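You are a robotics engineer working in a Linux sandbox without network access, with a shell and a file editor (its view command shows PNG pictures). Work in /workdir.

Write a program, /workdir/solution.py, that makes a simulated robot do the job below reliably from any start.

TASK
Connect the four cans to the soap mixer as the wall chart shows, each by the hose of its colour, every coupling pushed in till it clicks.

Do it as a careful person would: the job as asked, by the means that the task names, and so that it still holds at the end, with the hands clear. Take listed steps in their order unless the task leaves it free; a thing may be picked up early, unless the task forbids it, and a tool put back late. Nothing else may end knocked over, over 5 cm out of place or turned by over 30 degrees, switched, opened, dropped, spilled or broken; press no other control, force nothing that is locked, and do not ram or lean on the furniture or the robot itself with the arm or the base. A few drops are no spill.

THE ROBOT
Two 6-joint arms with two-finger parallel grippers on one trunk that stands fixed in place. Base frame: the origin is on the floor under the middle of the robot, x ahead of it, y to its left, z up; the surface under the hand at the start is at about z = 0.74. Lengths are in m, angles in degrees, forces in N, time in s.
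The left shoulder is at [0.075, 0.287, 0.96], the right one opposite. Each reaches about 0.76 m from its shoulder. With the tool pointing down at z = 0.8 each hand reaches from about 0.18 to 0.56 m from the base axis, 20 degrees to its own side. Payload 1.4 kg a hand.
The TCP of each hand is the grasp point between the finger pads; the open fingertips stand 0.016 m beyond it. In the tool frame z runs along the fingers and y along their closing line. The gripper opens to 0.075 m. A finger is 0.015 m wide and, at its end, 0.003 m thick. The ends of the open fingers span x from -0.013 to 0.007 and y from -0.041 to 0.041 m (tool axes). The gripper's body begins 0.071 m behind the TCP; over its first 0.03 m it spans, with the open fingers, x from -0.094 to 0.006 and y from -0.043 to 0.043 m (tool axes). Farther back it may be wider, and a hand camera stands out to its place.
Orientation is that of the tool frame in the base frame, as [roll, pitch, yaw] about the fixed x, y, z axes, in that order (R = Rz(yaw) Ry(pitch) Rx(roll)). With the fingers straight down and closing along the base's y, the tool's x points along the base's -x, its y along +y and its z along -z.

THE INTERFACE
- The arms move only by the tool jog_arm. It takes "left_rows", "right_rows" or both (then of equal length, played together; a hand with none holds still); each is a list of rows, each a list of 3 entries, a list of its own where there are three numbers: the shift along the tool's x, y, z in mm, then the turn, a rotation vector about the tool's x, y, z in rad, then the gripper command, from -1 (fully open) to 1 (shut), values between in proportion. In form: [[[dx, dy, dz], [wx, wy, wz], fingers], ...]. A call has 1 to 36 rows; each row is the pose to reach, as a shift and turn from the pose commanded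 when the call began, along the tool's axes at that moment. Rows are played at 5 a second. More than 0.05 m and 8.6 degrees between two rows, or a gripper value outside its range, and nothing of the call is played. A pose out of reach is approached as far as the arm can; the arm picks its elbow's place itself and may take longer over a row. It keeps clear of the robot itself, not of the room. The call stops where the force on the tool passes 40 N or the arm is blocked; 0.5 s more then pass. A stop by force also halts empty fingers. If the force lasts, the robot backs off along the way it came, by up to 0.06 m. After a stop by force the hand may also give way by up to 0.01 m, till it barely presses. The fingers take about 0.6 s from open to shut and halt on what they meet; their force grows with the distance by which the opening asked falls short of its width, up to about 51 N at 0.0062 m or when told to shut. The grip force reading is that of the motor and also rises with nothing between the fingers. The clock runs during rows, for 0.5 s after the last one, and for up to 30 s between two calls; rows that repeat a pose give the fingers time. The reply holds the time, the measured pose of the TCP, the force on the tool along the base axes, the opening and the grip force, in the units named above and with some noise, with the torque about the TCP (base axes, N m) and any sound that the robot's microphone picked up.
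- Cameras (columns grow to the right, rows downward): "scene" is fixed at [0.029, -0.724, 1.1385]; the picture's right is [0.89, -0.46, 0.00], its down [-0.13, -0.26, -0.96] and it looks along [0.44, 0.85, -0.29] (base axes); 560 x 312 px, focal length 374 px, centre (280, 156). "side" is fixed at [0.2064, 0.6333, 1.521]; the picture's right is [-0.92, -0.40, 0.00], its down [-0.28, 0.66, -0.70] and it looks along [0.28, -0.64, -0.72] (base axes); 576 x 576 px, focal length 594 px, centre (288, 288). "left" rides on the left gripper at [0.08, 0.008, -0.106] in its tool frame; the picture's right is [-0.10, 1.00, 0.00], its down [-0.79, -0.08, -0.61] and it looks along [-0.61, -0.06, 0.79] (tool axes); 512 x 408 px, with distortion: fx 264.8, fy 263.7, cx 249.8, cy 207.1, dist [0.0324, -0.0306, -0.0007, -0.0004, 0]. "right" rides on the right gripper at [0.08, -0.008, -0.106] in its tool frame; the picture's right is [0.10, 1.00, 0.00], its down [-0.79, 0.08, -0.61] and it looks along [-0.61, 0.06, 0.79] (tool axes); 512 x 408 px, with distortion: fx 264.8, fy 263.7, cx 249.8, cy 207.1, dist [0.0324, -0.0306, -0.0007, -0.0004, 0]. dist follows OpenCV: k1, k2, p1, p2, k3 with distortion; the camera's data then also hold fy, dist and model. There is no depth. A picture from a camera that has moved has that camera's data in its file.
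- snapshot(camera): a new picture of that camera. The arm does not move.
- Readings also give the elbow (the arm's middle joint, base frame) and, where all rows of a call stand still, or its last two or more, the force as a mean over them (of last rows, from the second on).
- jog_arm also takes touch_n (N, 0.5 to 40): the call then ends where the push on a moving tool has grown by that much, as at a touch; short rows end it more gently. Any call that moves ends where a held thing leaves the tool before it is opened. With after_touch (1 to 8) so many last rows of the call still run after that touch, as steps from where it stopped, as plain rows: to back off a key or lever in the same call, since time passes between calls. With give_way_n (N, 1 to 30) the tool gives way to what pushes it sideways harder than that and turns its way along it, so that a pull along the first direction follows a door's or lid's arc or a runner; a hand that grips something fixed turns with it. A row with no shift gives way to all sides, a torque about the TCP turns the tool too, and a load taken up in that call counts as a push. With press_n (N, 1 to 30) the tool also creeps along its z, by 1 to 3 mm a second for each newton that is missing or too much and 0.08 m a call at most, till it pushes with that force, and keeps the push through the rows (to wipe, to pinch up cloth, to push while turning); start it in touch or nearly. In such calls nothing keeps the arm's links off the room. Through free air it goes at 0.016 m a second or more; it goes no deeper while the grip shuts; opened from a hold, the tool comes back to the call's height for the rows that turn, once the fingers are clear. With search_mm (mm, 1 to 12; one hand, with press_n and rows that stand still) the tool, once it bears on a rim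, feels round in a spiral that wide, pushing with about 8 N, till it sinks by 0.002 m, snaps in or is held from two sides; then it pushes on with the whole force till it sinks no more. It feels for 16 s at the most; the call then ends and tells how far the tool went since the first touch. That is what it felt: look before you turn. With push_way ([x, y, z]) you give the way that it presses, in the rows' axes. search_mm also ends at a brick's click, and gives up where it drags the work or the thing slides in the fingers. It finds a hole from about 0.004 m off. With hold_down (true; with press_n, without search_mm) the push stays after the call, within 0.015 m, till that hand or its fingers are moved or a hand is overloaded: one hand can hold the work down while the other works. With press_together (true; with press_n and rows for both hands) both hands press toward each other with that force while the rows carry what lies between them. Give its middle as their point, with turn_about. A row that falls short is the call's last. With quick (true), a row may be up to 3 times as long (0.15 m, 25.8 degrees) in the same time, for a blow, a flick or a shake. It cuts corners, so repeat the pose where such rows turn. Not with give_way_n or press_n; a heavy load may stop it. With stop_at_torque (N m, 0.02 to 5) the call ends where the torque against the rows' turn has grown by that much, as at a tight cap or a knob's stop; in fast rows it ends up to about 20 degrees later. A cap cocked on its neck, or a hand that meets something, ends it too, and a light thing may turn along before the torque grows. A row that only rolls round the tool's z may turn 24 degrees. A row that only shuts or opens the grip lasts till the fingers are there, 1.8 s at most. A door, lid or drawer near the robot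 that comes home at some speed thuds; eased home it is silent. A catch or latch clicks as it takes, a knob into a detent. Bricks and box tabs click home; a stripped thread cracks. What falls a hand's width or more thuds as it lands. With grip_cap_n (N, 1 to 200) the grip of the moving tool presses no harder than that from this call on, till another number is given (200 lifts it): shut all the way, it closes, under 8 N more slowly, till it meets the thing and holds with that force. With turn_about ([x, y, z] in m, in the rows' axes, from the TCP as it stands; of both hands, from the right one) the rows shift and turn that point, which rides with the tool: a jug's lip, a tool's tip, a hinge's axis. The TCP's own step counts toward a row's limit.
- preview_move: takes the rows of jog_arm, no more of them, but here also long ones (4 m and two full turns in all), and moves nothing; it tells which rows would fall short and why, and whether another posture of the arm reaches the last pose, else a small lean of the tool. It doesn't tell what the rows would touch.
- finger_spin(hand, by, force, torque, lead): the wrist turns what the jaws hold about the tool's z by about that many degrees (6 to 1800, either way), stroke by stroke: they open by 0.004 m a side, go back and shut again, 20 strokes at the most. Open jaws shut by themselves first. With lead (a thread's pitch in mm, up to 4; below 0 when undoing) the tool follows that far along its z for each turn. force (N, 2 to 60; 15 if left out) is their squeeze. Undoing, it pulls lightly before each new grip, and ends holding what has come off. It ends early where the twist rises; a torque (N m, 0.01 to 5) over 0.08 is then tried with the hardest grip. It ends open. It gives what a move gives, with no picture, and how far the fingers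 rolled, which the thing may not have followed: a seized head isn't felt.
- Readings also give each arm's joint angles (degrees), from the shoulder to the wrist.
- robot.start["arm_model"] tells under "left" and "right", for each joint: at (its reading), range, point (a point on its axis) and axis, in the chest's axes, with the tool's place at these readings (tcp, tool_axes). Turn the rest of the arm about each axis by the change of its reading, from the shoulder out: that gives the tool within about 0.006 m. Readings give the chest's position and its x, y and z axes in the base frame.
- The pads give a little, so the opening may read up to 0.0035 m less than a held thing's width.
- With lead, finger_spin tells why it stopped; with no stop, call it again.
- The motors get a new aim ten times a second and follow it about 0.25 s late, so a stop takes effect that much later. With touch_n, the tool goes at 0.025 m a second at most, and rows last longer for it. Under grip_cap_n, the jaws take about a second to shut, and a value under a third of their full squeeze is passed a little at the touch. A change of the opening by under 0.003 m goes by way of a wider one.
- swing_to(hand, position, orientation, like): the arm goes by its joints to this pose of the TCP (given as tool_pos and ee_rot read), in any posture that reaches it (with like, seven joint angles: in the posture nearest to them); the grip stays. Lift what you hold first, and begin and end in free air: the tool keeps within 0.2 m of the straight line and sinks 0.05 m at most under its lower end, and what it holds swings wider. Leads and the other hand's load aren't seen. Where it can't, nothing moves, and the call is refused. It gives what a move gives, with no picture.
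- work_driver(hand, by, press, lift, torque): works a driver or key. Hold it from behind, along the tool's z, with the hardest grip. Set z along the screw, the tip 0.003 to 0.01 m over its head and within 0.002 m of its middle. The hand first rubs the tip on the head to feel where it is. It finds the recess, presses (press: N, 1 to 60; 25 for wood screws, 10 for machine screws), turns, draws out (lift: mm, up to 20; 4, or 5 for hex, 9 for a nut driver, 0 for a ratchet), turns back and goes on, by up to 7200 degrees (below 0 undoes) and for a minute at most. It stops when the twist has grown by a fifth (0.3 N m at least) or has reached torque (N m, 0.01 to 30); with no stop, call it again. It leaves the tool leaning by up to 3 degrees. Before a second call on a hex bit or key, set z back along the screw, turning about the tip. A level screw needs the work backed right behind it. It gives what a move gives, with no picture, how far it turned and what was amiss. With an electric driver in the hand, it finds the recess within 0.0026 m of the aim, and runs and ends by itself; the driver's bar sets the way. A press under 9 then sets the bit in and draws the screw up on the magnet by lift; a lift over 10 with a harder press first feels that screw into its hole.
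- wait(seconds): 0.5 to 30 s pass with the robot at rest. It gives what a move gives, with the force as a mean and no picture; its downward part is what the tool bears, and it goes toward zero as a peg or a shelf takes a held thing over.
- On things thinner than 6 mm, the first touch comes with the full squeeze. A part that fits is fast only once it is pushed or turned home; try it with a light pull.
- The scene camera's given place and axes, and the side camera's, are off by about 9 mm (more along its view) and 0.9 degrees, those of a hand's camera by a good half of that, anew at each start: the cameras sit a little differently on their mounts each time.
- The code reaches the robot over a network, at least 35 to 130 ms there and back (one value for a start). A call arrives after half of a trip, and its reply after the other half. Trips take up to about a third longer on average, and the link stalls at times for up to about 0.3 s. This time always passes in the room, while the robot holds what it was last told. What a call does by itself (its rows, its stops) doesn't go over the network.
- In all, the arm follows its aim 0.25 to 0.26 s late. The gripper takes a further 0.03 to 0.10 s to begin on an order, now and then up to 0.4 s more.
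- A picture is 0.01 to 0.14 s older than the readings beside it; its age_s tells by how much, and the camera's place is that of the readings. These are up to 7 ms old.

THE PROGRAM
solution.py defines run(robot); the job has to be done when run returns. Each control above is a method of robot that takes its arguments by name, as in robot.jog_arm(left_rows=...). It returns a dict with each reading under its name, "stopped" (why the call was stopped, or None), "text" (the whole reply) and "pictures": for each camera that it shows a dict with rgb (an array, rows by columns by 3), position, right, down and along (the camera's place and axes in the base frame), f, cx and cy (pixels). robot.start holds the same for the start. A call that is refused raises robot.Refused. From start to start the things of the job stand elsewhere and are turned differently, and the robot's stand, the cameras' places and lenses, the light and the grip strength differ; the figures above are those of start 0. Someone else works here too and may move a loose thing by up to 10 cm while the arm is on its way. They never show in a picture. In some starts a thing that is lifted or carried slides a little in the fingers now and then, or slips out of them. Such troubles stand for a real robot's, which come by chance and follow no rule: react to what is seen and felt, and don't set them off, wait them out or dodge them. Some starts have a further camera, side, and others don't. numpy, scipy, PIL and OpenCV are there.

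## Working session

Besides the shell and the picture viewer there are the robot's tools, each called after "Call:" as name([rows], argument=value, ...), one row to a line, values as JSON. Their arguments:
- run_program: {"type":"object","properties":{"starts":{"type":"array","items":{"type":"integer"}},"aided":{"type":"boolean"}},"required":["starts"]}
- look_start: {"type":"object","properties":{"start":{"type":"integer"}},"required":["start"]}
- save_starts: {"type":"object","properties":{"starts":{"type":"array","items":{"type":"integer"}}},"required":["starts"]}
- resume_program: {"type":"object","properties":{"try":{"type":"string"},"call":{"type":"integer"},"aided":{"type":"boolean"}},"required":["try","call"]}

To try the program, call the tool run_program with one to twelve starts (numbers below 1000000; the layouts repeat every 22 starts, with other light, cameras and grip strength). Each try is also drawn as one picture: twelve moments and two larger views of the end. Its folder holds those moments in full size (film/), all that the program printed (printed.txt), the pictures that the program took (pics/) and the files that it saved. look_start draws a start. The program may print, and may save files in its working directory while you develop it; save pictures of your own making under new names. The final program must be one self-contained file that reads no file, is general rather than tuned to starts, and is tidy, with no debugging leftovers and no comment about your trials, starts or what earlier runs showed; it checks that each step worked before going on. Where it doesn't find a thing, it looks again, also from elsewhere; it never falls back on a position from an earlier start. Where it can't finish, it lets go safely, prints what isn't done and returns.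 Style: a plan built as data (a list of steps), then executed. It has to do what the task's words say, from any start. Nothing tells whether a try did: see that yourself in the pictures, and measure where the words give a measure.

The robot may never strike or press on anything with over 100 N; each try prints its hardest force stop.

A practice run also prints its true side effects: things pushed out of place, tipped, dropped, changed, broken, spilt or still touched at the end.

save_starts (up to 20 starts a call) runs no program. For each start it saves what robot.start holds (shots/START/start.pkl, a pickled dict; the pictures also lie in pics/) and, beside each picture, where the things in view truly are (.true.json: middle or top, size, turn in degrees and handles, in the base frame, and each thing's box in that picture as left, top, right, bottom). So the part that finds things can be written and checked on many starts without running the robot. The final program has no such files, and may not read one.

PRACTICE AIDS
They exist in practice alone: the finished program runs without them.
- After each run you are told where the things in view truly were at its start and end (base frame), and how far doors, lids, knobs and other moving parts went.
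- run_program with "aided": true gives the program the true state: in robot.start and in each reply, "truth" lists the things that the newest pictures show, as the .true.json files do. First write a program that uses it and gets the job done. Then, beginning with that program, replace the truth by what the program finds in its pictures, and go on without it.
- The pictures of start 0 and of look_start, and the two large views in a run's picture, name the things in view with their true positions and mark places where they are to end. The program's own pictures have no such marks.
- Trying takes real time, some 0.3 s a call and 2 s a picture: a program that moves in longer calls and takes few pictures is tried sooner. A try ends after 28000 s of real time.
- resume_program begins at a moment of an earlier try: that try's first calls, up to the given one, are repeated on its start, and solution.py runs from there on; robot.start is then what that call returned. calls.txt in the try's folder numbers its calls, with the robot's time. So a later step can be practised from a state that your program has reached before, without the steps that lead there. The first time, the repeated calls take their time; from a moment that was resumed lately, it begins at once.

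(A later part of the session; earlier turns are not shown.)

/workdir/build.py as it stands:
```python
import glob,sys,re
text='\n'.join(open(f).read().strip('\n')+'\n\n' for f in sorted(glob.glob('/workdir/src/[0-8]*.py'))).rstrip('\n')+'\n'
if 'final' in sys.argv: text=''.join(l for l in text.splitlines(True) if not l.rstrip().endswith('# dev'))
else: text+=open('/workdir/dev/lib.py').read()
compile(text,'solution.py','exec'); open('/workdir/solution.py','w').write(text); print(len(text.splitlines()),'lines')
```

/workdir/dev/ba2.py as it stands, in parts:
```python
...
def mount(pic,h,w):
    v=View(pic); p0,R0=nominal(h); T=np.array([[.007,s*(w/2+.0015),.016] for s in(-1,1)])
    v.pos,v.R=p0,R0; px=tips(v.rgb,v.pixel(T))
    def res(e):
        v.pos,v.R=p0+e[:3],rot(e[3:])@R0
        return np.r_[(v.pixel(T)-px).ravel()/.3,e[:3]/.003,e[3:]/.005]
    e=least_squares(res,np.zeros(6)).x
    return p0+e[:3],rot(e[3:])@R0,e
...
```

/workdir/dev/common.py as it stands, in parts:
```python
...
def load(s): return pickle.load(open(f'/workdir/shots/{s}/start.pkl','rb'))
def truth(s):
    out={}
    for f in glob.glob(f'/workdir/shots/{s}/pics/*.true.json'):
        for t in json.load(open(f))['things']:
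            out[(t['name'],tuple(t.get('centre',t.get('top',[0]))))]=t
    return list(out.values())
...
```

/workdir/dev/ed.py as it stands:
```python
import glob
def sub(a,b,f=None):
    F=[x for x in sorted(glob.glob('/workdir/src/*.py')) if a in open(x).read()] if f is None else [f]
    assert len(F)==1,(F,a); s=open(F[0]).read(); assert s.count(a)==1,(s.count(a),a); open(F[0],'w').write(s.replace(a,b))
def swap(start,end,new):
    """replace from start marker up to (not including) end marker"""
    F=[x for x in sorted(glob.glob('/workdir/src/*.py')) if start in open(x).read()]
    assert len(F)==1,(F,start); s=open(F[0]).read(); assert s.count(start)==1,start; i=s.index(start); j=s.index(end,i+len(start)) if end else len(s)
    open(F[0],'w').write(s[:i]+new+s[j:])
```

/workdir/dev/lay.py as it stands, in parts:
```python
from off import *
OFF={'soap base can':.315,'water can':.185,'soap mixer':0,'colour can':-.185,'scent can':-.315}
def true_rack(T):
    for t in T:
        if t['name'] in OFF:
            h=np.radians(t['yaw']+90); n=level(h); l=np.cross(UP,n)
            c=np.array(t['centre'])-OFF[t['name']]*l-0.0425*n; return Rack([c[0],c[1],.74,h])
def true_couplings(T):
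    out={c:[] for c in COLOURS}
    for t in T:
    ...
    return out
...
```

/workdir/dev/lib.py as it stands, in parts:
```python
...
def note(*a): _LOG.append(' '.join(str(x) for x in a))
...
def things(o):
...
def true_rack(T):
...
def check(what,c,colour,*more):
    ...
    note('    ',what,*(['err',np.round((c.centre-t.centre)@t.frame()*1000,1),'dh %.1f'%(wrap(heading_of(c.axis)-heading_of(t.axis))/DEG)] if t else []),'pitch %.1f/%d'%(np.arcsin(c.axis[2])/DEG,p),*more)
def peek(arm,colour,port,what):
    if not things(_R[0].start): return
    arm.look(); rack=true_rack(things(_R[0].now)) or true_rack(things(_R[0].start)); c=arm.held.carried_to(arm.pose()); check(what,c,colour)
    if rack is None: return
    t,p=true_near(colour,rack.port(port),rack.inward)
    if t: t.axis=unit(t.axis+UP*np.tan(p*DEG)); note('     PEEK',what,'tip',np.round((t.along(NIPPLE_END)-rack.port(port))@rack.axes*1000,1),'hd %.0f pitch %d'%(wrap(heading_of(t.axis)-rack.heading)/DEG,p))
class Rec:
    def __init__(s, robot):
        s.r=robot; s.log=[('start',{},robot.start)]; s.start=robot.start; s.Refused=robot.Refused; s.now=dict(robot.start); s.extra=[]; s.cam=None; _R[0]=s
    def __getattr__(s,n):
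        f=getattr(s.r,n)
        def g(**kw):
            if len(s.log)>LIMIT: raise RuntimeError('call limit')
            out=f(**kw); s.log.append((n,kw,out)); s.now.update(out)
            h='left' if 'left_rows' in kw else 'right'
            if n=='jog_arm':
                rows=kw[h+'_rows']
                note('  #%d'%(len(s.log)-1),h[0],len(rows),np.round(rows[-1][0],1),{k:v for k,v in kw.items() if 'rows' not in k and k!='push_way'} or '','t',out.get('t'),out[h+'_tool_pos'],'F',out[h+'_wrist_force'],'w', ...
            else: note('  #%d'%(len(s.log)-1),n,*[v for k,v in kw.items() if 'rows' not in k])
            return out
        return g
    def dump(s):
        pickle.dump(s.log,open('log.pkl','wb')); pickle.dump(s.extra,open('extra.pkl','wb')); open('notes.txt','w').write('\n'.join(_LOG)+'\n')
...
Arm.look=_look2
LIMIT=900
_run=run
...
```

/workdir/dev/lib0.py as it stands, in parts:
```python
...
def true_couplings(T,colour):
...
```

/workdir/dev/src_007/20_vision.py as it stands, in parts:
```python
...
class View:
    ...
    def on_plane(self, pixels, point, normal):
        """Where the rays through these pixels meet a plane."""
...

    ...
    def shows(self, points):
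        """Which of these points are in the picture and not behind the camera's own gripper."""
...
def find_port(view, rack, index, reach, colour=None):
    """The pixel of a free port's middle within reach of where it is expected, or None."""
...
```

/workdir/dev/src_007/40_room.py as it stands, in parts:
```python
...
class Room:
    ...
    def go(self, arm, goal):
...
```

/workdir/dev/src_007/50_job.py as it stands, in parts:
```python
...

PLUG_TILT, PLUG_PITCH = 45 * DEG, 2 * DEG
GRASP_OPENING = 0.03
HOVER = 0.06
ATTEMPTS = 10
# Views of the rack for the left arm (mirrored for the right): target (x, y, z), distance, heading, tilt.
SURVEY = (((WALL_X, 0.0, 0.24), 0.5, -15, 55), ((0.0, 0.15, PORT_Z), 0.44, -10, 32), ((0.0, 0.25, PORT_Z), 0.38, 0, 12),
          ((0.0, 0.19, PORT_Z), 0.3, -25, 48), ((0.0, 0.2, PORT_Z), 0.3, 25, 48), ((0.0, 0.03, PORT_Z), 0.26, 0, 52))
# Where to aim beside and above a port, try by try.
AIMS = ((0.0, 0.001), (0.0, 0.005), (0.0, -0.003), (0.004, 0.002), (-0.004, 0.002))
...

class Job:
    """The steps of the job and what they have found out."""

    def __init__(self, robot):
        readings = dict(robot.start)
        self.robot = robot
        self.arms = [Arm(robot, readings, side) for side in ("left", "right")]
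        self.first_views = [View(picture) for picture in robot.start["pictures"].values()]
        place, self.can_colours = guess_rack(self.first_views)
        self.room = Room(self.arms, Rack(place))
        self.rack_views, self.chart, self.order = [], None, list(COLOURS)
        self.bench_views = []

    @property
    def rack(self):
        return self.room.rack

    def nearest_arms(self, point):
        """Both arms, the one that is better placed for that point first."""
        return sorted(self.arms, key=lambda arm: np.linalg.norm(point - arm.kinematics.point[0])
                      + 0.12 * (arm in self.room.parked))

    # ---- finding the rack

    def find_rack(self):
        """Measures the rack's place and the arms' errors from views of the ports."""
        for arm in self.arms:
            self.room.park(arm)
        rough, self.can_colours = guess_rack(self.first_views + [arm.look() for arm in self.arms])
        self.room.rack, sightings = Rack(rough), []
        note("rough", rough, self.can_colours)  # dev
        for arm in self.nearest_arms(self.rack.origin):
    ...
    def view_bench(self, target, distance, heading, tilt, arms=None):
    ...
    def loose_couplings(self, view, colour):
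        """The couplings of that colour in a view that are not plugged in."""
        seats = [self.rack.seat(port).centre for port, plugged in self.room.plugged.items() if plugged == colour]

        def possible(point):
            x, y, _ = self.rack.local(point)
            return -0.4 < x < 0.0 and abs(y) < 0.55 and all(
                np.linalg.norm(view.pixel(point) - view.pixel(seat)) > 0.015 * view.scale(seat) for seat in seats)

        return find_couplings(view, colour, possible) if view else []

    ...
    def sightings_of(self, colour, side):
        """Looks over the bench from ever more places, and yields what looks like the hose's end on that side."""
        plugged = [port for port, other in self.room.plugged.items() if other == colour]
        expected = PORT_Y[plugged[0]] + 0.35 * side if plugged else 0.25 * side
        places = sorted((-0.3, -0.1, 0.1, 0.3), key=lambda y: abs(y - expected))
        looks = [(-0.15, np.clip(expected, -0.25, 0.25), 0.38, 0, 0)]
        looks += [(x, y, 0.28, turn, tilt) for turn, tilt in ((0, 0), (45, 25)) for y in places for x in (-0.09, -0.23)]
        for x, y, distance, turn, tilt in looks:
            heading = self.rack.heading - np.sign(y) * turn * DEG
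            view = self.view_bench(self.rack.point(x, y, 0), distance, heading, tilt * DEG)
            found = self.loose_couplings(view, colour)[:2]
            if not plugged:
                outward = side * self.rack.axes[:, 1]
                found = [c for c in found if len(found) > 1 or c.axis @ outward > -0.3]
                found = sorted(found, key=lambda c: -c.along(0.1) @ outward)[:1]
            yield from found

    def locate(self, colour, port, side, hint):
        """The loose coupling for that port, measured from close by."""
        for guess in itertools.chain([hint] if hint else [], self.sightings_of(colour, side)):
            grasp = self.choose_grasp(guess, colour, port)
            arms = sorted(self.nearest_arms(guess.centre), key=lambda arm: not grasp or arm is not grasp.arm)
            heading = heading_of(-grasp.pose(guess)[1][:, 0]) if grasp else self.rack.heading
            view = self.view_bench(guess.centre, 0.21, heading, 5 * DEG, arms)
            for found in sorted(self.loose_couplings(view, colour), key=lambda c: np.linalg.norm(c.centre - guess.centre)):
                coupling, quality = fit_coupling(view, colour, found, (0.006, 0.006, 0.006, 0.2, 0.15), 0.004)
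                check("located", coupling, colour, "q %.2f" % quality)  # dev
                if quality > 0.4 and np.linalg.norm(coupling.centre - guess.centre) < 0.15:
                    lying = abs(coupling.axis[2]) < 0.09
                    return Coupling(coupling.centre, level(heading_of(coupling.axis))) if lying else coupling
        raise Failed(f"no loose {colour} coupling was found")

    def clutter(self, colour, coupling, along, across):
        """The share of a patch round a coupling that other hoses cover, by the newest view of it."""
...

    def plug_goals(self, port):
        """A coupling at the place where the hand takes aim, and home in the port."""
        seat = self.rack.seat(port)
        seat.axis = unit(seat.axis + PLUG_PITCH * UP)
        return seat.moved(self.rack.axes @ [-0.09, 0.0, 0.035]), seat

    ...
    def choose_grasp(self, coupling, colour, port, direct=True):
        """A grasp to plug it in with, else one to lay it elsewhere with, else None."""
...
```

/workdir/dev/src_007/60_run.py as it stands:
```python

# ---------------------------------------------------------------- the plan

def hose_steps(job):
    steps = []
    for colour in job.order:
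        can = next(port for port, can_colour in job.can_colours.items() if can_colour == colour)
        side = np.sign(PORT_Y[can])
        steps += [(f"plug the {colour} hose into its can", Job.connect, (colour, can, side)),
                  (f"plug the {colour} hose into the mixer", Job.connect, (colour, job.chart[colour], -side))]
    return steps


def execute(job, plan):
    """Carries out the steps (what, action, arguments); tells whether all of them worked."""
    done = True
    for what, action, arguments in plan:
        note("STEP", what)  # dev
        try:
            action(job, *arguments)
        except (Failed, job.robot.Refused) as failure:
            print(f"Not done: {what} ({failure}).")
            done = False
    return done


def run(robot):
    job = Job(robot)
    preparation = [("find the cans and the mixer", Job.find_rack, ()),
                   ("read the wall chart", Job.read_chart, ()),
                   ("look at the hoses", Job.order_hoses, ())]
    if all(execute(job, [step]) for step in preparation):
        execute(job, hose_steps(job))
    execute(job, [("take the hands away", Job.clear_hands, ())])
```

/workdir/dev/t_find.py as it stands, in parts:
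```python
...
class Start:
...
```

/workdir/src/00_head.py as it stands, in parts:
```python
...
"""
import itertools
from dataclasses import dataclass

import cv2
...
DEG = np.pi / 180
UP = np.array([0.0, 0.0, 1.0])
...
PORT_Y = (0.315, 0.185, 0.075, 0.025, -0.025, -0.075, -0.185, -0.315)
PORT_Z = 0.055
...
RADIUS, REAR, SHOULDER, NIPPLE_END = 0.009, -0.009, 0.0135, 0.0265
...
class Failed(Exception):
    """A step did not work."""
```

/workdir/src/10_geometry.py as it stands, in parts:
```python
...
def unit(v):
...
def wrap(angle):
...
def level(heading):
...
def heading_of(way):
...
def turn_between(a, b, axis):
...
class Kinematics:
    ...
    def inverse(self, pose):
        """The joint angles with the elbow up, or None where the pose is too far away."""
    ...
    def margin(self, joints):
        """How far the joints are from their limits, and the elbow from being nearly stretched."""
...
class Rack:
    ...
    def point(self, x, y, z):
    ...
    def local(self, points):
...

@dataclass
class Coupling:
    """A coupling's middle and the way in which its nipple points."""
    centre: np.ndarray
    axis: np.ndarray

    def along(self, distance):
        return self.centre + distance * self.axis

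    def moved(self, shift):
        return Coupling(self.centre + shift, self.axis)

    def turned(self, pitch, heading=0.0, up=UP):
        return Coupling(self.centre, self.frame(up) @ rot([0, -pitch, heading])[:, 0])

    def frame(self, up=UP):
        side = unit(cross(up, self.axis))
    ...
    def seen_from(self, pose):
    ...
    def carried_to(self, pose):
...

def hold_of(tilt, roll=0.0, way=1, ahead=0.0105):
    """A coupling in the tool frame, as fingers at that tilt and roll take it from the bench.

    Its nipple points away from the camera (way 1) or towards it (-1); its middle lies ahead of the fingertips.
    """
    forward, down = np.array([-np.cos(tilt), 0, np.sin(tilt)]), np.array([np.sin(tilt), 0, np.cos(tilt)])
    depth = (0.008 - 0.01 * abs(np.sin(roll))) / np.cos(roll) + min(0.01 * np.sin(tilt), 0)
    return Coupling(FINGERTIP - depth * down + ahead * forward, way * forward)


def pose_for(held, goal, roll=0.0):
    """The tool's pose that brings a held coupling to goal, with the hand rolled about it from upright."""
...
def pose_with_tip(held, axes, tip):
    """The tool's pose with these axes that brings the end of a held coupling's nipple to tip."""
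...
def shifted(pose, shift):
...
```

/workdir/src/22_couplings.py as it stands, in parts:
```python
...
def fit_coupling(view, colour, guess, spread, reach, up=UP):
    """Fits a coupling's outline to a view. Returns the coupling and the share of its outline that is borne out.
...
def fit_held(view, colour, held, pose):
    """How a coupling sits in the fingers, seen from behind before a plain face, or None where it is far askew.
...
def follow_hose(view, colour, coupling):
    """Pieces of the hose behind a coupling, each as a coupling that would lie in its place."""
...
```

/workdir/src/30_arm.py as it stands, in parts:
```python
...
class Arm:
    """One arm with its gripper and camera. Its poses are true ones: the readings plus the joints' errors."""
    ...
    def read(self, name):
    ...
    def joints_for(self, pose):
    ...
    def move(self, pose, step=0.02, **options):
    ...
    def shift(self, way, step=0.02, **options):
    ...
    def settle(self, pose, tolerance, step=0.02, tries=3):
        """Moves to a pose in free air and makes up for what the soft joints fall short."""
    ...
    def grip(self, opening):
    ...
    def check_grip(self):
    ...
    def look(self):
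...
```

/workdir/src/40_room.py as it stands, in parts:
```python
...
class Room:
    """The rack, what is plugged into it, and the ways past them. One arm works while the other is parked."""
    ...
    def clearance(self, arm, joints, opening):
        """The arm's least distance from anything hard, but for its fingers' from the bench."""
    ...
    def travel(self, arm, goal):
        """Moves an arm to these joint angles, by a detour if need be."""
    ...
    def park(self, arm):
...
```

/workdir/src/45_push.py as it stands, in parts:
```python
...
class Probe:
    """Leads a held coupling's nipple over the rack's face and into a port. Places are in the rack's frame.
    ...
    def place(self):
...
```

```bash
cd /workdir/dev && python3 - <<'E'
from ed import *
swap("PLUG_TILT, PLUG_PITCH =","# Views of the rack","GRASP_OPENING = 0.03\nHOVER = 0.06\nATTEMPTS = 8\n")
swap("# Where to aim beside","class Job:",'''

@dataclass
class Grasp:
    """A way to take a coupling from the bench."""
    arm: Arm
    held: Coupling
    roll: float = 0.0

    def pose(self, coupling, height=0.0):
        lying = Coupling(coupling.centre, level(heading_of(coupling.axis)))
        up = lying.frame() @ [0, -np.sin(self.roll), np.cos(self.roll)]
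        return pose_for(self.held, lying.moved(height * up), self.roll)


''')
sub("        self.bench_views = []\n","        self.bench_views, self.used_spots = [], {port: [] for port in range(len(PORT_Y))}\n")
sub("""            grasp = self.choose_grasp(guess, colour, port)
""","""            grasp = self.plug_grasp(guess, port) or self.any_grasp(guess)
""")
sub("lying = abs(coupling.axis[2]) < 0.09","lying = abs(coupling.axis[2]) < 0.125")
swap("    def plug_goals(self, port):",None,'''    def before_port(self, port, gap, aside=0.0, above=0.0):
        return self.rack.point(-gap, PORT_Y[port] + aside, PORT_Z + above)

    def plug_axes(self, arm, held, port):
        """The tool's axes at which an arm can plug in what it holds, or None. A port bears a little slant."""
        slants, rolls = np.radians([2, 4, 0, 6, -2, -4]), np.radians(np.arange(-90, 91, 15))
        for slant, roll in sorted(itertools.product(slants, rolls), key=lambda lean: abs(lean[1])):
            axes = pose_for(held.turned(-slant, up=-UP), self.rack.seat(port), roll)[1]
            poses = (pose_with_tip(held, axes, self.before_port(port, gap)) for gap in (SHOULDER - NIPPLE_END, 0.06))
            if all(self.room.reach(arm, pose, 2 * RADIUS, 0.005) is not None for pose in poses):
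                return axes
        return None

    def can_take(self, grasp, coupling, margin=5 * DEG):
        return all(self.room.reach(grasp.arm, grasp.pose(coupling, height), GRASP_OPENING, 0.004, margin) is not None
                   for height in (0.0, HOVER))

    def plug_grasp(self, coupling, port):
        """A grasp with which a coupling can go straight into that port, or None."""
        holds = ((45 * DEG, 0.007), (47 * DEG, 0.0105))
        for (tilt, ahead), roll, arm in itertools.product(holds, np.radians([0, 8, -8]), self.nearest_arms(self.rack.port(port))):
            grasp = Grasp(arm, hold_of(tilt, roll, ahead=ahead), roll)
            if self.can_take(grasp, coupling):
                if self.plug_axes(arm, coupling.seen_from(grasp.pose(coupling)), port) is not None:
                    return grasp
        return None

    def any_grasp(self, coupling):
        """A grasp with which a coupling can be laid elsewhere, or None."""
        ways = itertools.product(np.arange(-15, 46, 15) * DEG, np.arange(-32, 33, 8) * DEG, (1, -1))
        ways = sorted(ways, key=lambda way: abs(way[0]) + 3 * abs(way[1]) - 0.1 * way[2])
        grasps = (Grasp(arm, hold_of(*way), way[1]) for way in ways for arm in self.nearest_arms(coupling.centre))
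        return next((grasp for grasp in grasps if self.can_take(grasp, coupling)), None)

    def spot_cost(self, spot, coupling, colour, port):
        """How awkward it is to lay a coupling at a spot: far, against its hose, among others, or tried before."""
        way = spot.centre - coupling.centre
        return (4 * np.linalg.norm(way) - 2 * way @ coupling.axis
                + 0.4 * abs(turn_between(spot.axis, coupling.axis, UP))
                + 0.2 * abs(turn_between(spot.axis, self.rack.inward, UP))
                + 2 * np.linalg.norm(spot.centre - self.before_port(port, 0.1))
                + 8 * self.clutter(colour, spot, (-0.06, 0.035), 0.028)
                + sum(np.linalg.norm(spot.centre - used) < 0.05 for used in self.used_spots[port]))

    def choose_spot(self, arm, colour, port, coupling):
        """Where and how to lay a held coupling so that it can be taken for that port, or at least is nearer to it."""
        grasps = [Grasp(other, hold_of(46 * DEG)) for other in self.arms
                  if self.plug_axes(other, hold_of(47 * DEG, ahead=0.0105), port) is not None]
        places = itertools.product(np.arange(-0.24, -0.09, 0.02), np.arange(-0.34, 0.35, 0.02), range(-90, 91, 30))
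        spots = [Coupling(self.rack.point(x, y, RADIUS), level(self.rack.heading + turn * DEG)) for x, y, turn in places]
        anchors = [self.before_port(other, 0.08) for other in self.ports_with(colour)]
        spots = [spot for spot in spots if np.linalg.norm(spot.centre - coupling.centre) < 0.2
                 and all(np.linalg.norm(spot.along(-0.06) - anchor) < 0.37 for anchor in anchors)]
        fallback = None
        for spot in sorted(spots, key=lambda spot: self.spot_cost(spot, coupling, colour, port)):
            if self.can_take(Grasp(arm, arm.held), spot):
                sprung = Coupling(spot.centre, unit(spot.axis + 0.4 * coupling.axis))
                if any(all(self.can_take(grasp, lying, 10 * DEG) for lying in (spot, sprung)) for grasp in grasps):
                    return spot
                fallback = fallback or spot
        if not fallback:
            raise Failed(f"there is no place to lay the {colour} coupling")
        return fallback

    # ---- handling it

    def hover(self, grasp, coupling):
        grasp.arm.opening = GRASP_OPENING
        self.room.go(grasp.arm, grasp.arm.joints_for(grasp.pose(coupling, HOVER)))

    def close_on(self, grasp, coupling):
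        """Lowers the fingers round a coupling, right down to the bench, and shuts them."""
        arm = grasp.arm
        arm.settle(grasp.pose(coupling, 0.018), 0.0015)
        arm.settle(grasp.pose(coupling, -0.0015), 0.0015, step=0.005, tries=2)
        arm.grip(0.0)
        held = coupling.seen_from(arm.pose())
        arm.held = Coupling(held.centre * [1, 0, 1], unit(held.axis * [1, 0, 1]))
        note("gripped", arm.read("gripper_width"), "off plan", (held.centre - grasp.held.centre) @ grasp.held.frame(-UP) * 1000)  # dev

    def pick(self, grasp, coupling, colour):
        """Takes a coupling up, looking at it again on the way down."""
        arm, seen = grasp.arm, False
        note("GRASP", colour, arm.side, "tilt %.0f way %d roll %.0f" % (np.arcsin(grasp.held.axis[2] * -np.sign(grasp.held.axis[0])) / DEG, -np.sign(grasp.held.axis[0]), grasp.roll / DEG), self.rack.local(coupling.centre), "%.0f" % (wrap(heading_of(coupling.axis) - self.rack.heading) / DEG))  # dev
        self.hover(grasp, coupling)
        for height, reach in ((0.045, 0.007), (0.02, 0.004)):
            arm.settle(grasp.pose(coupling, height), 0.003)
            fitted, quality = fit_coupling(arm.look(), colour, coupling, (0.0015, 0.003, 0.002, 0.04, 0.02), reach)
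            check("hover", fitted, colour, "q %.2f" % quality)  # dev
            if quality > 0.4:
                coupling, seen = fitted, True
        if not seen:
            raise Failed(f"the {colour} coupling is no longer seen at its place")
        self.close_on(grasp, coupling)
        arm.check_grip()
        arm.settle(grasp.pose(coupling, HOVER), 0.02, step=0.012)
        arm.check_grip()

    def lay(self, arm, spot):
        note("LAY", self.rack.local(spot.centre), "%.0f" % (wrap(heading_of(spot.axis) - self.rack.heading) / DEG))  # dev
        grasp = Grasp(arm, arm.held)
        self.room.travel(arm, arm.joints_for(grasp.pose(spot, HOVER)))
        arm.settle(grasp.pose(spot, 0.015), 0.004)
        arm.move(grasp.pose(spot, -0.001), step=0.005)
        self.release(arm, HOVER * UP)

    def release(self, arm, way):
        arm.grip(GRASP_OPENING)
        arm.held = None
        arm.shift(way, step=0.012)

    def draw_out(self, coupling, colour):
        """Draws a coupling that no hand can take towards the middle of the bench, by its hose."""
        for piece in follow_hose(self.bench_views[-1], colour, coupling):
            grasp = self.clutter(colour, piece, (-0.015, 0.015), 0.02) < 0.05 and self.any_grasp(piece)
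            way = unit(self.rack.point(-0.17, 0.7 * self.rack.local(piece.centre)[1], RADIUS) - piece.along(0.03))
            goal = piece.moved(0.08 * way)
            if grasp and self.can_take(grasp, goal):
                note("DRAW", self.rack.local(piece.centre), self.rack.local(goal.centre))  # dev
                self.hover(grasp, piece)
                self.close_on(grasp, piece)
                for pose in (grasp.pose(piece, 0.01), grasp.pose(goal, 0.005)):
                    grasp.arm.move(pose, step=0.01)
                self.release(grasp.arm, HOVER * UP)
                return coupling.moved(0.06 * way)
        raise Failed(f"the {colour} coupling is out of reach")

    def sight_past(self, arm, axes, gap, target):
        """A view in which the held coupling, that far from the face, covers a target on the face; or None."""
        pose = pose_with_tip(arm.held, axes, target - gap * self.rack.inward)
        centre, sight = arm.held.carried_to(pose).centre, axes @ (arm.held.centre - arm.mount[0])
        covered = centre + sight * ((target - centre) @ self.rack.inward) / (sight @ self.rack.inward)
        joints = self.room.reach(arm, shifted(pose, target - covered), 2 * RADIUS, 0.005, 2 * DEG)
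        if joints is None:
            return None
        self.room.travel(arm, joints)
        arm.settle(shifted(pose, target - covered), 0.003, tries=1)
        arm.check_grip()
        return arm.look()

    def find_mouth(self, arm, axes, port, side):
        """Where the port lies for this arm in this posture."""
        for aside in (-0.04 * side, 0.04 * side):
            view = self.sight_past(arm, axes, 0.06, self.before_port(port, 0.0, aside, 0.02))
            pixel = view and find_port(view, self.rack, port, 0.015, self.can_colours.get(port))
            if pixel is not None:
                return view.on_plane(pixel, self.rack.origin, self.rack.inward)
        return self.rack.port(port)

    def measure_hold(self, arm, axes, colour, port, side):
        """Measures how the coupling sits in the fingers, against a plain part of the face."""
        for aside in (-0.026 * side, 0.026 * side):
            view = self.sight_past(arm, axes, 0.045, self.before_port(port, 0.0, aside, -0.012))
            if view:
                check("kept", arm.held.carried_to(arm.pose()), colour)  # dev
                held = fit_held(view, colour, arm.held, arm.pose())
                if not held:
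                    raise Failed(f"the {colour} coupling has turned in the fingers")
                check("in hand", held.carried_to(arm.pose()), colour, "tip change", (held.along(NIPPLE_END) - arm.held.along(NIPPLE_END)) @ arm.held.frame(-UP) * 1000)  # dev
                arm.held = held
                return

    def plug(self, arm, axes, colour, port, side):
        """Pushes the held coupling into a port till it clicks, and lets go."""
        inward, mouth = self.rack.inward, self.find_mouth(arm, axes, port, side)
        note("mouth", (mouth - self.rack.port(port)) @ self.rack.axes * 1000)  # dev
        self.measure_hold(arm, axes, colour, port, side)
        axes = self.plug_axes(arm, arm.held, port)
        if axes is None:
            raise Failed(f"the {colour} coupling sits askew in the fingers")
        arm.settle(pose_with_tip(arm.held, axes, mouth - 0.035 * inward), 0.005, step=0.01)
        arm.settle(pose_with_tip(arm.held, axes, mouth - 0.006 * inward - 0.001 * UP), 0.0015, step=0.006)
        Probe(arm, self.rack).plug(self.rack.local(mouth))
        self.room.plugged[port] = colour
        self.release(arm, 0.035 * axes @ arm.held.frame(-UP)[:, 2] - 0.02 * inward)

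    def put_down(self):
        """Lowers what a hand still holds to the bench and lets go of it."""
        for arm in self.arms:
            if arm.held:
                x, _, z = self.rack.local(arm.pose()[0])
                with suppress(Failed):
                    if z > 0.03:
                        arm.shift(min(-0.11 - x, 0) * self.rack.inward, step=0.012)
                        arm.shift((0.02 - z) * UP, step=0.008)
                with suppress(Failed):
                    self.release(arm, 0.05 * UP)

    def connect(self, colour, port, side):
        """Plugs the hose's end on that side (1 left, -1 right) into a port, laying it elsewhere first if need be."""
        hint, troubles = None, []
        for _ in range(ATTEMPTS):
            coupling = hint = self.locate(colour, port, side, hint)
            free = len(troubles) % 3 < 2 and self.clutter(colour, coupling, (-0.03, 0.01), 0.018) < 0.1
            grasp = free and self.plug_grasp(coupling, port) or self.any_grasp(coupling)
            try:
                if not grasp:
                    hint = self.draw_out(coupling, colour)
                    continue
                self.pick(grasp, coupling, colour)
                axes = self.plug_axes(grasp.arm, grasp.arm.held, port)
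                if axes is not None and grasp.arm.read("gripper_width") < 0.018:
                    return self.plug(grasp.arm, axes, colour, port, side)
                hint, troubles = self.choose_spot(grasp.arm, colour, port, coupling), []
                self.used_spots[port].append(hint.centre)
                self.lay(grasp.arm, hint)
            except Failed as failure:
                note("TROUBLE", failure)  # dev
                troubles.append(failure)
                if grasp and grasp.arm.held:
                    hint = None
                self.put_down()
        raise Failed(troubles[-1] if troubles else "it could not be taken in a way that fits the port")

    def is_seated(self, view, port):
        seat = self.rack.seat(port)
        if not view or not view.shows(seat.centre).all():
            return False
        fitted, quality = fit_coupling(view, self.room.plugged[port], seat, (0.004, 0.004, 0.002, 0.02, 0.02), 0.01)
        check("seat", fitted, self.room.plugged[port], port, "q %.2f" % quality, (fitted.centre - seat.centre) @ self.rack.axes * 1000)  # dev
        return quality > 0.4

    def inspect(self):
        """Looks whether the couplings are still in their ports, and forgets those that are not."""
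        unseen = set(self.room.plugged)
        for (turn, tilt), port in itertools.product(((0, 5), (35, 20), (-35, 20)), sorted(unseen)):
            if port in unseen:
                target = self.rack.point(-0.02, 0.8 * PORT_Y[port], PORT_Z)
                view = self.view_bench(target, 0.3, self.rack.heading + turn * DEG, tilt * DEG)
                unseen -= {other for other in unseen if abs(PORT_Y[other] - PORT_Y[port]) < 0.2 and self.is_seated(view, other)}
        for port in unseen:
            del self.room.plugged[port]

    def clear_hands(self):
        self.put_down()
        for arm in self.arms:
            self.room.park(arm)
''')
sub("def hold_of(tilt, roll=0.0, way=1, ahead=0.0105):","def hold_of(tilt, roll=0.0, way=1, ahead=0.007):")
sub("import itertools\n","import itertools\nfrom contextlib import suppress\n")
sub("""    # ---- finding the rack
""","""    def ports_with(self, colour):
        return [port for port, plugged in self.room.plugged.items() if plugged == colour]

    # ---- finding the rack
""")
sub("seats = [self.rack.seat(port).centre for port, plugged in self.room.plugged.items() if plugged == colour]","seats = [self.rack.seat(port).centre for port in self.ports_with(colour)]")
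sub("plugged = [port for port, other in self.room.plugged.items() if other == colour]","plugged = self.ports_with(colour)")
open('/workdir/src/60_run.py','w').write('''
# ---------------------------------------------------------------- the plan

ROUNDS = 3
# A step is (what it does, action, arguments).
PREPARATION = [("find the cans and the mixer", Job.find_rack, ()),
               ("read the wall chart", Job.read_chart, ()),
               ("look at the hoses", Job.order_hoses, ())]
INSPECTION = [("look whether all couplings are in place", Job.inspect, ())]
ENDING = [("take the hands away", Job.clear_hands, ())]


def hose_steps(job):
    """A step for each coupling that is not yet plugged in."""
    steps = []
    for colour in job.order:
        can = next(port for port, can_colour in job.can_colours.items() if can_colour == colour)
        side = np.sign(PORT_Y[can])
        for name, port, end in (("its can", can, side), ("the mixer", job.chart[colour], -side)):
            if port not in job.room.plugged:
                steps.append((f"plug the {colour} hose into {name}", Job.connect, (colour, port, end)))
    return steps


def execute(job, plan):
    """Carries out the steps; returns why each one that failed did so."""
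    failures = {}
    for what, action, arguments in plan:
        note("STEP", what)  # dev
        try:
            action(job, *arguments)
        except (Failed, job.robot.Refused) as failure:
            note("FAILED", failure)  # dev
            failures[what] = failure
    return failures


def connect_all(job):
    """Plugs in what is open and inspects it, round after round; returns what stays undone, and why."""
    failures = {}
    for _ in range(ROUNDS):
        failures = execute(job, hose_steps(job) + INSPECTION)
        failures = {**{what: "it is not seen in its port" for what, _, _ in hose_steps(job)}, **failures}
        if not failures:
            break
    return failures


def run(robot):
    job = Job(robot)
    for step in PREPARATION:
        failures = execute(job, [step])
        if failures:
            failures["connect the hoses"] = "the preparation failed"
            break
    else:
        failures = connect_all(job)
    for what, why in {**failures, **execute(job, ENDING)}.items():
        print(f"Not done: {what} ({why}).")
''')
s=open('lib.py').read()
i=s.index('def peek'); j=s.index('class Rec')
s=s[:i]+'''def probed(P,aim,push):
    T=things(_R[0].now); p=P.place(); k=int(np.argmin(abs(np.array(PORT_Y)-p[1]))); o=np.array([0,PORT_Y[k],PORT_Z]); more=[]
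    C=[t for t in T if t['name'].endswith('coupling')]; rack=_R[0].rack=getattr(_R[0],'__dict__').get('rack') or true_rack(T) or true_rack(things(_R[0].start))
    if C and rack:
        t=min(C,key=lambda t:np.linalg.norm(t['centre']-rack.port(k))); pt=t['tilt']-90
        more=['true',np.round((rack.local(np.array(t['centre']))+NIPPLE_END*np.array([1,0,pt*DEG])-o)*1000),pt]
    note('     P',push,'aim',np.round((aim-o)*1000,1),'at',np.round((p-o)*1000,1),*more,'CLICK' if P.clicked else '')
'''+s[j:]
s=s.replace("LIMIT=900","LIMIT=1500").replace("'lays',","'pops',sum('pop' in str(o.get('heard')) for _,_,o in r.log),'lays',")
open('lib.py','w').write(s)
E
cat > t_plan.py <<'E'
from t_find import *
from multiprocessing import Pool
def mk(s):
    st=load(s); T=truth(s); rack=true_rack(T)
    job=Job.__new__(Job); R=Start(st); job.arms=[Arm(R,dict(st),h) for h in('left','right')]; job.room=Room(job.arms,rack); job.bench_views=[]; job.clutter=lambda *a:0; job.used_spots={p:[] for p in range(8)}
    return job,rack,true_couplings(T)
def roll_of(rack,ax): return round(turn_between(rack.axes[:,1],ax[:,1],rack.inward)/DEG)
def one(s):
    job,rack,cs=mk(s); t=time.time()
    out=[' '.join('.' if r is None else '%d'%roll_of(rack,r) for r in [job.plug_axes(a,hold_of(47*DEG,ahead=.0105),p) for p in range(8)]) for a in job.arms]
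    for col,ports in dict(yellow=(0,3),blue=(1,5),red=(2,6),green=(4,7)).items():
        for c,p in zip(sorted(cs[col],key=lambda c:-rack.local(c.centre)[1]),ports):
            d=job.plug_grasp(c,p); g=d or job.any_grasp(c)
            out.append(col[0]+':'+('NONE' if not g else '%s%d%s/%d'%(g.arm.side[0].upper() if d else g.arm.side[0],round(np.arcsin(g.held.axis[2]*-np.sign(g.held.axis[0]))/DEG),'f' if g.held.axis[0]>0 else '',round(g.roll/DEG))))
    return '%d %s %.1f'%(s,'|'.join(out),time.time()-t)
if __name__=='__main__': print('\n'.join(Pool(2).map(one,[int(a) for a in sys.argv[1:]] or [s for s in range(22) if s!=18])))
E
python3 t_plan.py
```

```text
0 0 0 0 0 0 0 -15 .|. 15 0 0 0 0 0 0|y:l0/0|y:L45/0|b:l-15/0|b:L47/8|r:R45/0|r:L45/0|g:L45/0|g:r0/0 0.3
1 0 0 0 0 0 0 0 0|. 60 15 0 0 0 0 0|y:L45/0|y:L45/0|b:l0/-16|b:L45/0|r:L45/0|r:L45/0|g:L45/0|g:L45/8 0.1
2 0 0 0 0 0 0 0 -45|. 30 0 0 0 0 0 0|y:L45/0|y:L45/0|b:l-15/0|b:L45/0|r:L45/0|r:L45/0|g:R45/0|g:R45/0 0.1
3 0 0 0 0 0 0 -15 -60|60 0 0 0 0 0 0 0|y:R47/0|y:L45/0|b:r30/-8|b:r-15/0|r:L45/0|r:L45/0|g:L45/0|g:L47/0 0.4
4 0 0 0 0 0 0 0 -30|. 60 15 0 0 0 0 0|y:L45/0|y:L45/0|b:l0/-8|b:L45/8|r:L45/0|r:L45/0|g:L45/-8|g:L47/0 0.2
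5 0 0 0 0 0 0 0 -30|. 30 0 0 0 0 0 0|y:l0/0|y:L45/0|b:R47/-8|b:L45/8|r:R45/0|r:L45/0|g:L45/0|g:L47/0 0.4
6 0 0 0 0 0 0 -15 -60|60 0 0 0 0 0 0 0|y:R47/0|y:L45/0|b:l0f/-16|b:L45/8|r:R45/0|r:L45/0|g:R45/0|g:R45/0 0.2
7 0 0 0 0 0 0 0 -45|. 30 0 0 0 0 0 0|y:L45/0|y:L45/0|b:R47/-8|b:r0/0|r:R45/0|r:L45/0|g:L45/0|g:L47/0 0.2
8 . . . . . . . .|45 0 0 0 0 0 0 .|y:R47/0|y:r-15f/0|b:R47/-8|b:r0f/8|r:R45/0|r:r-15f/0|g:R45/0|g:r0/0 0.3
9 0 0 0 0 0 0 -15 -60|60 0 0 0 0 0 0 0|y:R47/-8|y:r-15/0|b:l0/0|b:L45/0|r:R45/0|r:L45/0|g:R45/0|g:R45/0 0.2
10 0 0 0 0 0 0 -15 .|. 15 0 0 0 0 0 0|y:L45/0|y:L45/0|b:l0/-16|b:r15/8|r:R45/0|r:L45/0|g:R45/0|g:R45/0 0.2
11 0 0 0 0 0 0 -30 .|45 0 0 0 0 0 0 0|y:L45/0|y:L45/0|b:R45/0|b:R45/8|r:R45/0|r:L47/0|g:l30f/-8|g:r0/0 0.2
12 0 0 0 0 0 0 0 0|. 60 15 0 0 0 0 0|y:L45/0|y:L45/0|b:L45/-8|b:L45/8|r:L45/0|r:L45/0|g:L45/0|g:L45/0 0.1
13 0 0 0 0 0 0 -15 -60|60 0 0 0 0 0 0 0|y:R47/0|y:L45/0|b:l-15/0|b:L45/0|r:L45/0|r:L45/0|g:R45/-8|g:L47/0 0.2
14 0 0 0 0 0 0 -15 -60|60 0 0 0 0 0 0 0|y:l0/0|y:L45/8|b:R45/-8|b:L47/8|r:R45/0|r:R45/0|g:R45/0|g:L47/0 0.1
15 0 0 0 0 0 0 -30 .|30 0 0 0 0 0 0 0|y:R47/0|y:R45/0|b:l0/-32|b:L45/8|r:R45/0|r:L47/0|g:R45/0|g:r-15/0 0.4
16 0 0 0 0 0 0 0 -30|. 60 15 0 0 0 0 0|y:L45/0|y:L45/0|b:l0/-16|b:L45/0|r:L45/0|r:L45/0|g:L45/0|g:L47/0 0.2
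17 0 0 0 0 0 0 0 -30|. 30 0 0 0 0 0 0|y:l0/0|y:L45/0|b:l0/-16|b:L45/0|r:R45/0|r:L45/0|g:L45/0|g:NONE 0.3
19 0 0 0 0 0 0 0 -30|. 30 0 0 0 0 0 0|y:NONE|y:r0/0|b:L45/-8|b:L45/0|r:R45/0|r:L45/0|g:L45/0|g:L47/0 0.3
20 0 0 0 0 0 0 0 -45|. 30 0 0 0 0 0 0|y:L45/0|y:L45/0|b:R47/0|b:r0/0|r:R45/0|r:L45/0|g:l-15/0|g:L47/8 0.2
21 0 0 0 0 0 0 0 -30|. 30 0 0 0 0 0 0|y:l0/0|y:L45/0|b:R47/0|b:r0/24|r:R45/0|r:L45/0|g:L45/0|g:L47/0 0.5
```

```bash
cd /workdir && python3 build.py && cd dev && python3 - <<'E'
from t_plan import *
job,rack,cs=mk(8); a=job.arms[1]; h=hold_of(45*DEG)
print(np.round(a.kinematics.limits/DEG), rack.port(7))
for roll in (0,15,-15,30,-30,45,-45):
  for gap in (-.013,.02,.04,.06):
    ax=pose_for(h.turned(-2*DEG,up=-UP),rack.seat(7),roll*DEG)[1]; p=pose_with_tip(h,ax,job.before_port(7,gap)); q=a.kinematics.inverse(p)
    print(roll,gap,None if q is None else (np.round(q/DEG),round(a.margin(q)/DEG),round(job.room.clearance(a,q,.018),3)))
E
```

```text
1536 lines
[[-148.  173.]
 [ -88.  118.]
 [   2.  175.]
 [ -88.   88.]
 [   2.  178.]
 [-118.  118.]] [ 0.3    -0.5409  0.795 ]
0 -0.013 (array([-45.,   7., 160., -33.,  90.,  -0.]), 15, np.float64(-0.01))
0 0.02 (array([-45.,   0., 167., -34.,  90.,  -0.]), 8, np.float64(-0.034))
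0 0.04 (array([-45.,  -4., 171., -34.,  90.,  -0.]), 4, np.float64(-0.048))
0 0.06 (array([-45., -10., 175., -32.,  90.,  -0.]), 0, np.float64(-0.062))
15 -0.013 (array([-55.,   9., 159., -34.,  72.,   4.]), 16, np.float64(-0.014))
15 0.02 (array([-57.,   3., 166., -35.,  71.,   3.]), 9, np.float64(-0.037))
15 0.04 (array([-58.,  -1., 170., -35.,  70.,   2.]), 5, np.float64(-0.052))
15 0.06 (array([-60.,  -6., 174., -33.,  69.,   0.]), 1, np.float64(-0.065))
-15 -0.013 (array([-35.,   9., 159., -34., 107.,  -4.]), 16, np.float64(-0.006))
-15 0.02 (array([-33.,   3., 166., -35., 109.,  -3.]), 9, np.float64(-0.029))
-15 0.04 (array([-32.,  -1., 170., -35., 110.,  -2.]), 5, np.float64(-0.044))
-15 0.06 (array([-30.,  -6., 174., -34., 111.,  -1.]), 1, np.float64(-0.058))
30 -0.013 (array([-64.,  15., 157., -37.,  56.,   8.]), 18, np.float64(-0.017))
30 0.02 (array([-67.,  11., 164., -37.,  54.,   6.]), 11, np.float64(-0.041))
30 0.04 (array([-70.,   8., 167., -37.,  52.,   4.]), 8, np.float64(-0.055))
30 0.06 (array([-72.,   4., 171., -35.,  50.,   1.]), 4, np.float64(-0.069))
-30 -0.013 (array([-26.,  15., 157., -37., 124.,  -9.]), 18, np.float64(-0.003))
-30 0.02 (array([-23.,  11., 164., -38., 126.,  -6.]), 11, np.float64(-0.025))
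-30 0.04 (array([-21.,   8., 168., -37., 128.,  -4.]), 7, np.float64(-0.039))
-30 0.06 (array([-18.,   4., 171., -35., 129.,  -1.]), 4, np.float64(-0.053))
45 -0.013 (array([-71.,  24., 154., -41.,  41.,  15.]), 21, np.float64(-0.019))
45 0.02 (array([-75.,  21., 160., -40.,  38.,  10.]), 15, np.float64(-0.043))
45 0.04 (array([-78.,  19., 163., -38.,  37.,   6.]), 12, np.float64(-0.057))
45 0.06 (array([-81.,  17., 166., -35.,  35.,   2.]), 9, np.float64(-0.071))
-45 -0.013 (array([-19.,  24., 154., -41., 139., -15.]), 21, np.float64(-0.003))
-45 0.02 (array([-15.,  21., 160., -41., 141., -10.]), 15, np.float64(-0.021))
-45 0.04 (array([-13.,  19., 163., -39., 143.,  -7.]), 12, np.float64(-0.035))
-45 0.06 (array([ -9.,  17., 166., -36., 145.,  -2.]), 9, np.float64(-0.049))
```

Call:
run_program(starts=[0,1,2,3], aided=true)

```text
start 0: the program ran to its end; ended at 827 s after 528 calls; force stops 2, the hardest at 40 N; side effects: none; picture: runs/012_start0/film.png
truly, at the start (base frame, m): yellow hose middle [0.36, -0.02, 0.744]; yellow coupling middle [0.35, 0.236, 0.749], turned 2.0 degrees; yellow coupling middle [0.369, -0.277, 0.749], turned -178.0 degrees; blue hose middle [0.495, 0.059, 0.744]; blue coupling middle [0.489, 0.315, 0.749], turned 1.0 degrees; blue coupling middle [0.501, -0.198, 0.749], turned -179.0 degrees; red hose middle [0.321, 0.04, 0.744]; red coupling middle [0.31, 0.297, 0.749], turned 2.0 degrees; red coupling middle [0.333, -0.216, 0.749], turned -177.0 degrees; green hose middle [0.407, 0.089, 0.744]; green coupling middle [0.419, 0.346, 0.749], turned -3.0 degrees; green coupling middle [0.395, -0.167, 0.749], turned 177.0 degrees; colour can middle [0.587, -0.19, 0.83], turned -90.0 degrees; water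 can middle [0.587, 0.18, 0.83], turned -90.0 degrees; soap mixer middle [0.588, -0.005, 0.826], turned -90.0 degrees; scent can middle [0.587, -0.32, 0.83], turned -90.0 degrees
truly, at the end (base frame, m): yellow hose middle [0.418, 0.176, 0.766]; yellow coupling middle [0.532, 0.31, 0.795], turned -90.0 degrees; yellow coupling middle [0.532, 0.021, 0.794], turned -91.0 degrees; blue hose middle [0.414, 0.058, 0.765]; blue coupling middle [0.532, 0.18, 0.795], turned -90.0 degrees; blue coupling middle [0.532, -0.08, 0.795], turned -90.0 degrees; red hose middle [0.413, -0.051, 0.766]; red coupling middle [0.532, 0.07, 0.795], turned -90.0 degrees; red coupling middle [0.532, -0.187, 0.794], turned -90.0 degrees; green hose middle [0.42, -0.168, 0.763]; green coupling middle [0.532, -0.03, 0.795], turned -90.0 degrees; green coupling middle [0.531, -0.32, 0.795], turned -90.0 degrees; filling spout middle [0.38, 0.577, 0.793], turned -90.0 degrees; mould side middle [0.455, -0.515, 0.768], turned 180.0 degrees; valve cap middle [0.305, 0.62, 0.75], turned -90.0 degrees; yoke middle [0.445, -0.465, 0.755], turned -90.0 degrees
calls 529 snaps 9 troubles 1 pops 1 lays 4 cpu 40

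start 1: the program ran to its end; ended at 913 s after 557 calls; force stops 1, the hardest at 40 N; side effects: none; picture: runs/012_start1/film.png
truly, at the start (base frame, m): yellow hose middle [0.299, 0.112, 0.744]; yellow coupling middle [0.297, 0.369, 0.749], turned 1.0 degrees; yellow coupling middle [0.301, -0.144, 0.749], turned -179.0 degrees; blue hose middle [0.415, 0.127, 0.745]; blue coupling middle [0.438, 0.382, 0.749], turned -5.0 degrees; blue coupling middle [0.406, -0.128, 0.749], turned 177.0 degrees; red hose middle [0.224, 0.184, 0.744]; red coupling middle [0.225, 0.44, 0.749], turned 0.0 degrees; red coupling middle [0.224, -0.073, 0.749], turned 180.0 degrees; green hose middle [0.417, 0.22, 0.744]; green coupling middle [0.388, 0.472, 0.749], turned -1.0 degrees; green coupling middle [0.445, -0.033, 0.749], turned -175.0 degrees; yoke middle [0.395, -0.315, 0.755], turned -90.0 degrees; mould side middle [0.405, -0.365, 0.768], turned 180.0 degrees; mould side middle [0.405, -0.415, 0.768], turned 0.0 degrees; scent can middle [0.537, -0.17, 0.83], turned -90.0 degrees
truly, at the end (base frame, m): yellow hose middle [0.368, 0.321, 0.766]; yellow coupling middle [0.482, 0.46, 0.795], turned -90.0 degrees; yellow coupling middle [0.482, 0.17, 0.794], turned -90.0 degrees; blue hose middle [0.365, 0.209, 0.765]; blue coupling middle [0.481, 0.331, 0.795], turned -90.0 degrees; blue coupling middle [0.482, 0.07, 0.795], turned -90.0 degrees; red hose middle [0.363, 0.098, 0.767]; red coupling middle [0.482, 0.22, 0.795], turned -91.0 degrees; red coupling middle [0.481, -0.04, 0.795], turned -90.0 degrees; green hose middle [0.37, -0.019, 0.763]; green coupling middle [0.482, 0.12, 0.795], turned -90.0 degrees; green coupling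 middle [0.482, -0.17, 0.794], turned -91.0 degrees; mould side middle [0.405, -0.415, 0.768], turned 0.0 degrees; mould side middle [0.405, -0.365, 0.768], turned 180.0 degrees; yoke middle [0.26, -0.62, 0.755], turned 0.0 degrees; yoke middle [0.395, -0.315, 0.755], turned -90.0 degrees
calls 558 snaps 8 troubles 2 pops 0 lays 8 cpu 48

start 2: the program ran to its end; ended at 563 s after 375 calls; force stops 0; side effects: none; picture: runs/012_start2/film.png
truly, at the start (base frame, m): yellow hose middle [0.358, 0.122, 0.744]; yellow coupling middle [0.382, 0.377, 0.749], turned -5.0 degrees; yellow coupling middle [0.335, -0.134, 0.749], turned 175.0 degrees; blue hose middle [0.46, 0.092, 0.744]; blue coupling middle [0.478, 0.348, 0.749], turned -4.0 degrees; blue coupling middle [0.441, -0.163, 0.749], turned 176.0 degrees; red hose middle [0.304, 0.094, 0.744]; red coupling middle [0.325, 0.349, 0.749], turned -5.0 degrees; red coupling middle [0.282, -0.162, 0.749], turned 175.0 degrees; green hose middle [0.4, -0.039, 0.744]; green coupling middle [0.382, 0.216, 0.749], turned 4.0 degrees; green coupling middle [0.42, -0.295, 0.749], turned -176.0 degrees; yoke middle [0.445, -0.415, 0.755], turned -90.0 degrees; scent can middle [0.587, -0.27, 0.83], turned -90.0 degrees; mould side middle [0.455, -0.465, 0.768], turned 180.0 degrees; mould side middle [0.455, -0.515, 0.768], turned 0.0 degrees
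truly, at the end (base frame, m): yellow hose middle [0.419, 0.223, 0.766]; yellow coupling middle [0.532, 0.36, 0.795], turned -90.0 degrees; yellow coupling middle [0.532, 0.07, 0.795], turned -90.0 degrees; blue hose middle [0.414, 0.108, 0.765]; blue coupling middle [0.532, 0.23, 0.795], turned -90.0 degrees; blue coupling middle [0.532, -0.03, 0.795], turned -90.0 degrees; red hose middle [0.412, -0.003, 0.766]; red coupling middle [0.532, 0.12, 0.794], turned -90.0 degrees; red coupling middle [0.532, -0.14, 0.794], turned -91.0 degrees; green hose middle [0.419, -0.119, 0.764]; green coupling middle [0.532, 0.02, 0.795], turned -90.0 degrees; green coupling middle [0.532, -0.27, 0.795], turned -90.0 degrees; filling spout middle [0.38, 0.627, 0.793], turned -90.0 degrees; mould side middle [0.455, -0.465, 0.768], turned 180.0 degrees; filling spout middle [0.38, 0.675, 0.793], turned -90.0 degrees; mould side middle [0.455, -0.515, 0.768], turned 0.0 degrees
calls 376 snaps 8 troubles 0 pops 0 lays 1 cpu 34

start 3: the program ran to its end; ended at 1236 s after 772 calls; force stops 19, the hardest at 66 N; side effects: mx yellow can tipped; picture: runs/012_start3/film.png
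truly, at the start (base frame, m): yellow hose middle [0.299, -0.035, 0.744]; yellow coupling middle [0.294, 0.221, 0.749], turned 1.0 degrees; yellow coupling middle [0.304, -0.291, 0.749], turned -179.0 degrees; blue hose middle [0.438, -0.086, 0.744]; blue coupling middle [0.441, 0.171, 0.749], turned 8.0 degrees; blue coupling middle [0.434, -0.343, 0.749], turned -174.0 degrees; red hose middle [0.275, 0.079, 0.744]; red coupling middle [0.301, 0.335, 0.749], turned -6.0 degrees; red coupling middle [0.249, -0.176, 0.749], turned 174.0 degrees; green hose middle [0.373, 0.023, 0.744]; green coupling middle [0.386, 0.277, 0.749], turned -6.0 degrees; green coupling middle [0.381, -0.232, 0.749], turned 180.0 degrees; colour can middle [0.537, -0.19, 0.83], turned -90.0 degrees; water can middle [0.537, 0.18, 0.83], turned -90.0 degrees; soap mixer middle [0.538, -0.005, 0.826], turned -90.0 degrees; soap base can middle [0.537, 0.31, 0.83], turned -90.0 degrees
truly, at the end (base frame, m): yellow hose middle [0.373, 0.2, 0.76]; yellow coupling middle [0.426, 0.431, 0.749], turned -30.0 degrees; yellow coupling middle [0.481, 0.02, 0.795], turned -90.0 degrees; blue hose middle [0.363, 0.057, 0.765]; blue coupling middle [0.481, 0.177, 0.795], turned -90.0 degrees; blue coupling middle [0.482, -0.08, 0.795], turned -90.0 degrees; red hose middle [0.364, -0.051, 0.768]; red coupling middle [0.482, 0.07, 0.795], turned -90.0 degrees; red coupling middle [0.482, -0.19, 0.795], turned -90.0 degrees; green hose middle [0.37, -0.163, 0.765]; green coupling middle [0.482, -0.03, 0.795], turned -90.0 degrees; green coupling middle [0.48, -0.32, 0.795], turned -91.0 degrees; mould side middle [0.405, -0.515, 0.768], turned 180.0 degrees; yoke middle [0.395, -0.465, 0.755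], turned -90.0 degrees; mould side middle [0.405, -0.565, 0.768], turned 0.0 degrees; soap base can middle [0.41, 0.282, 0.792], turned -99.0 degrees
Not done: plug the yellow hose into its can (the left hand met something).
calls 773 snaps 8 troubles 19 pops 1 lays 7 cpu 68
```

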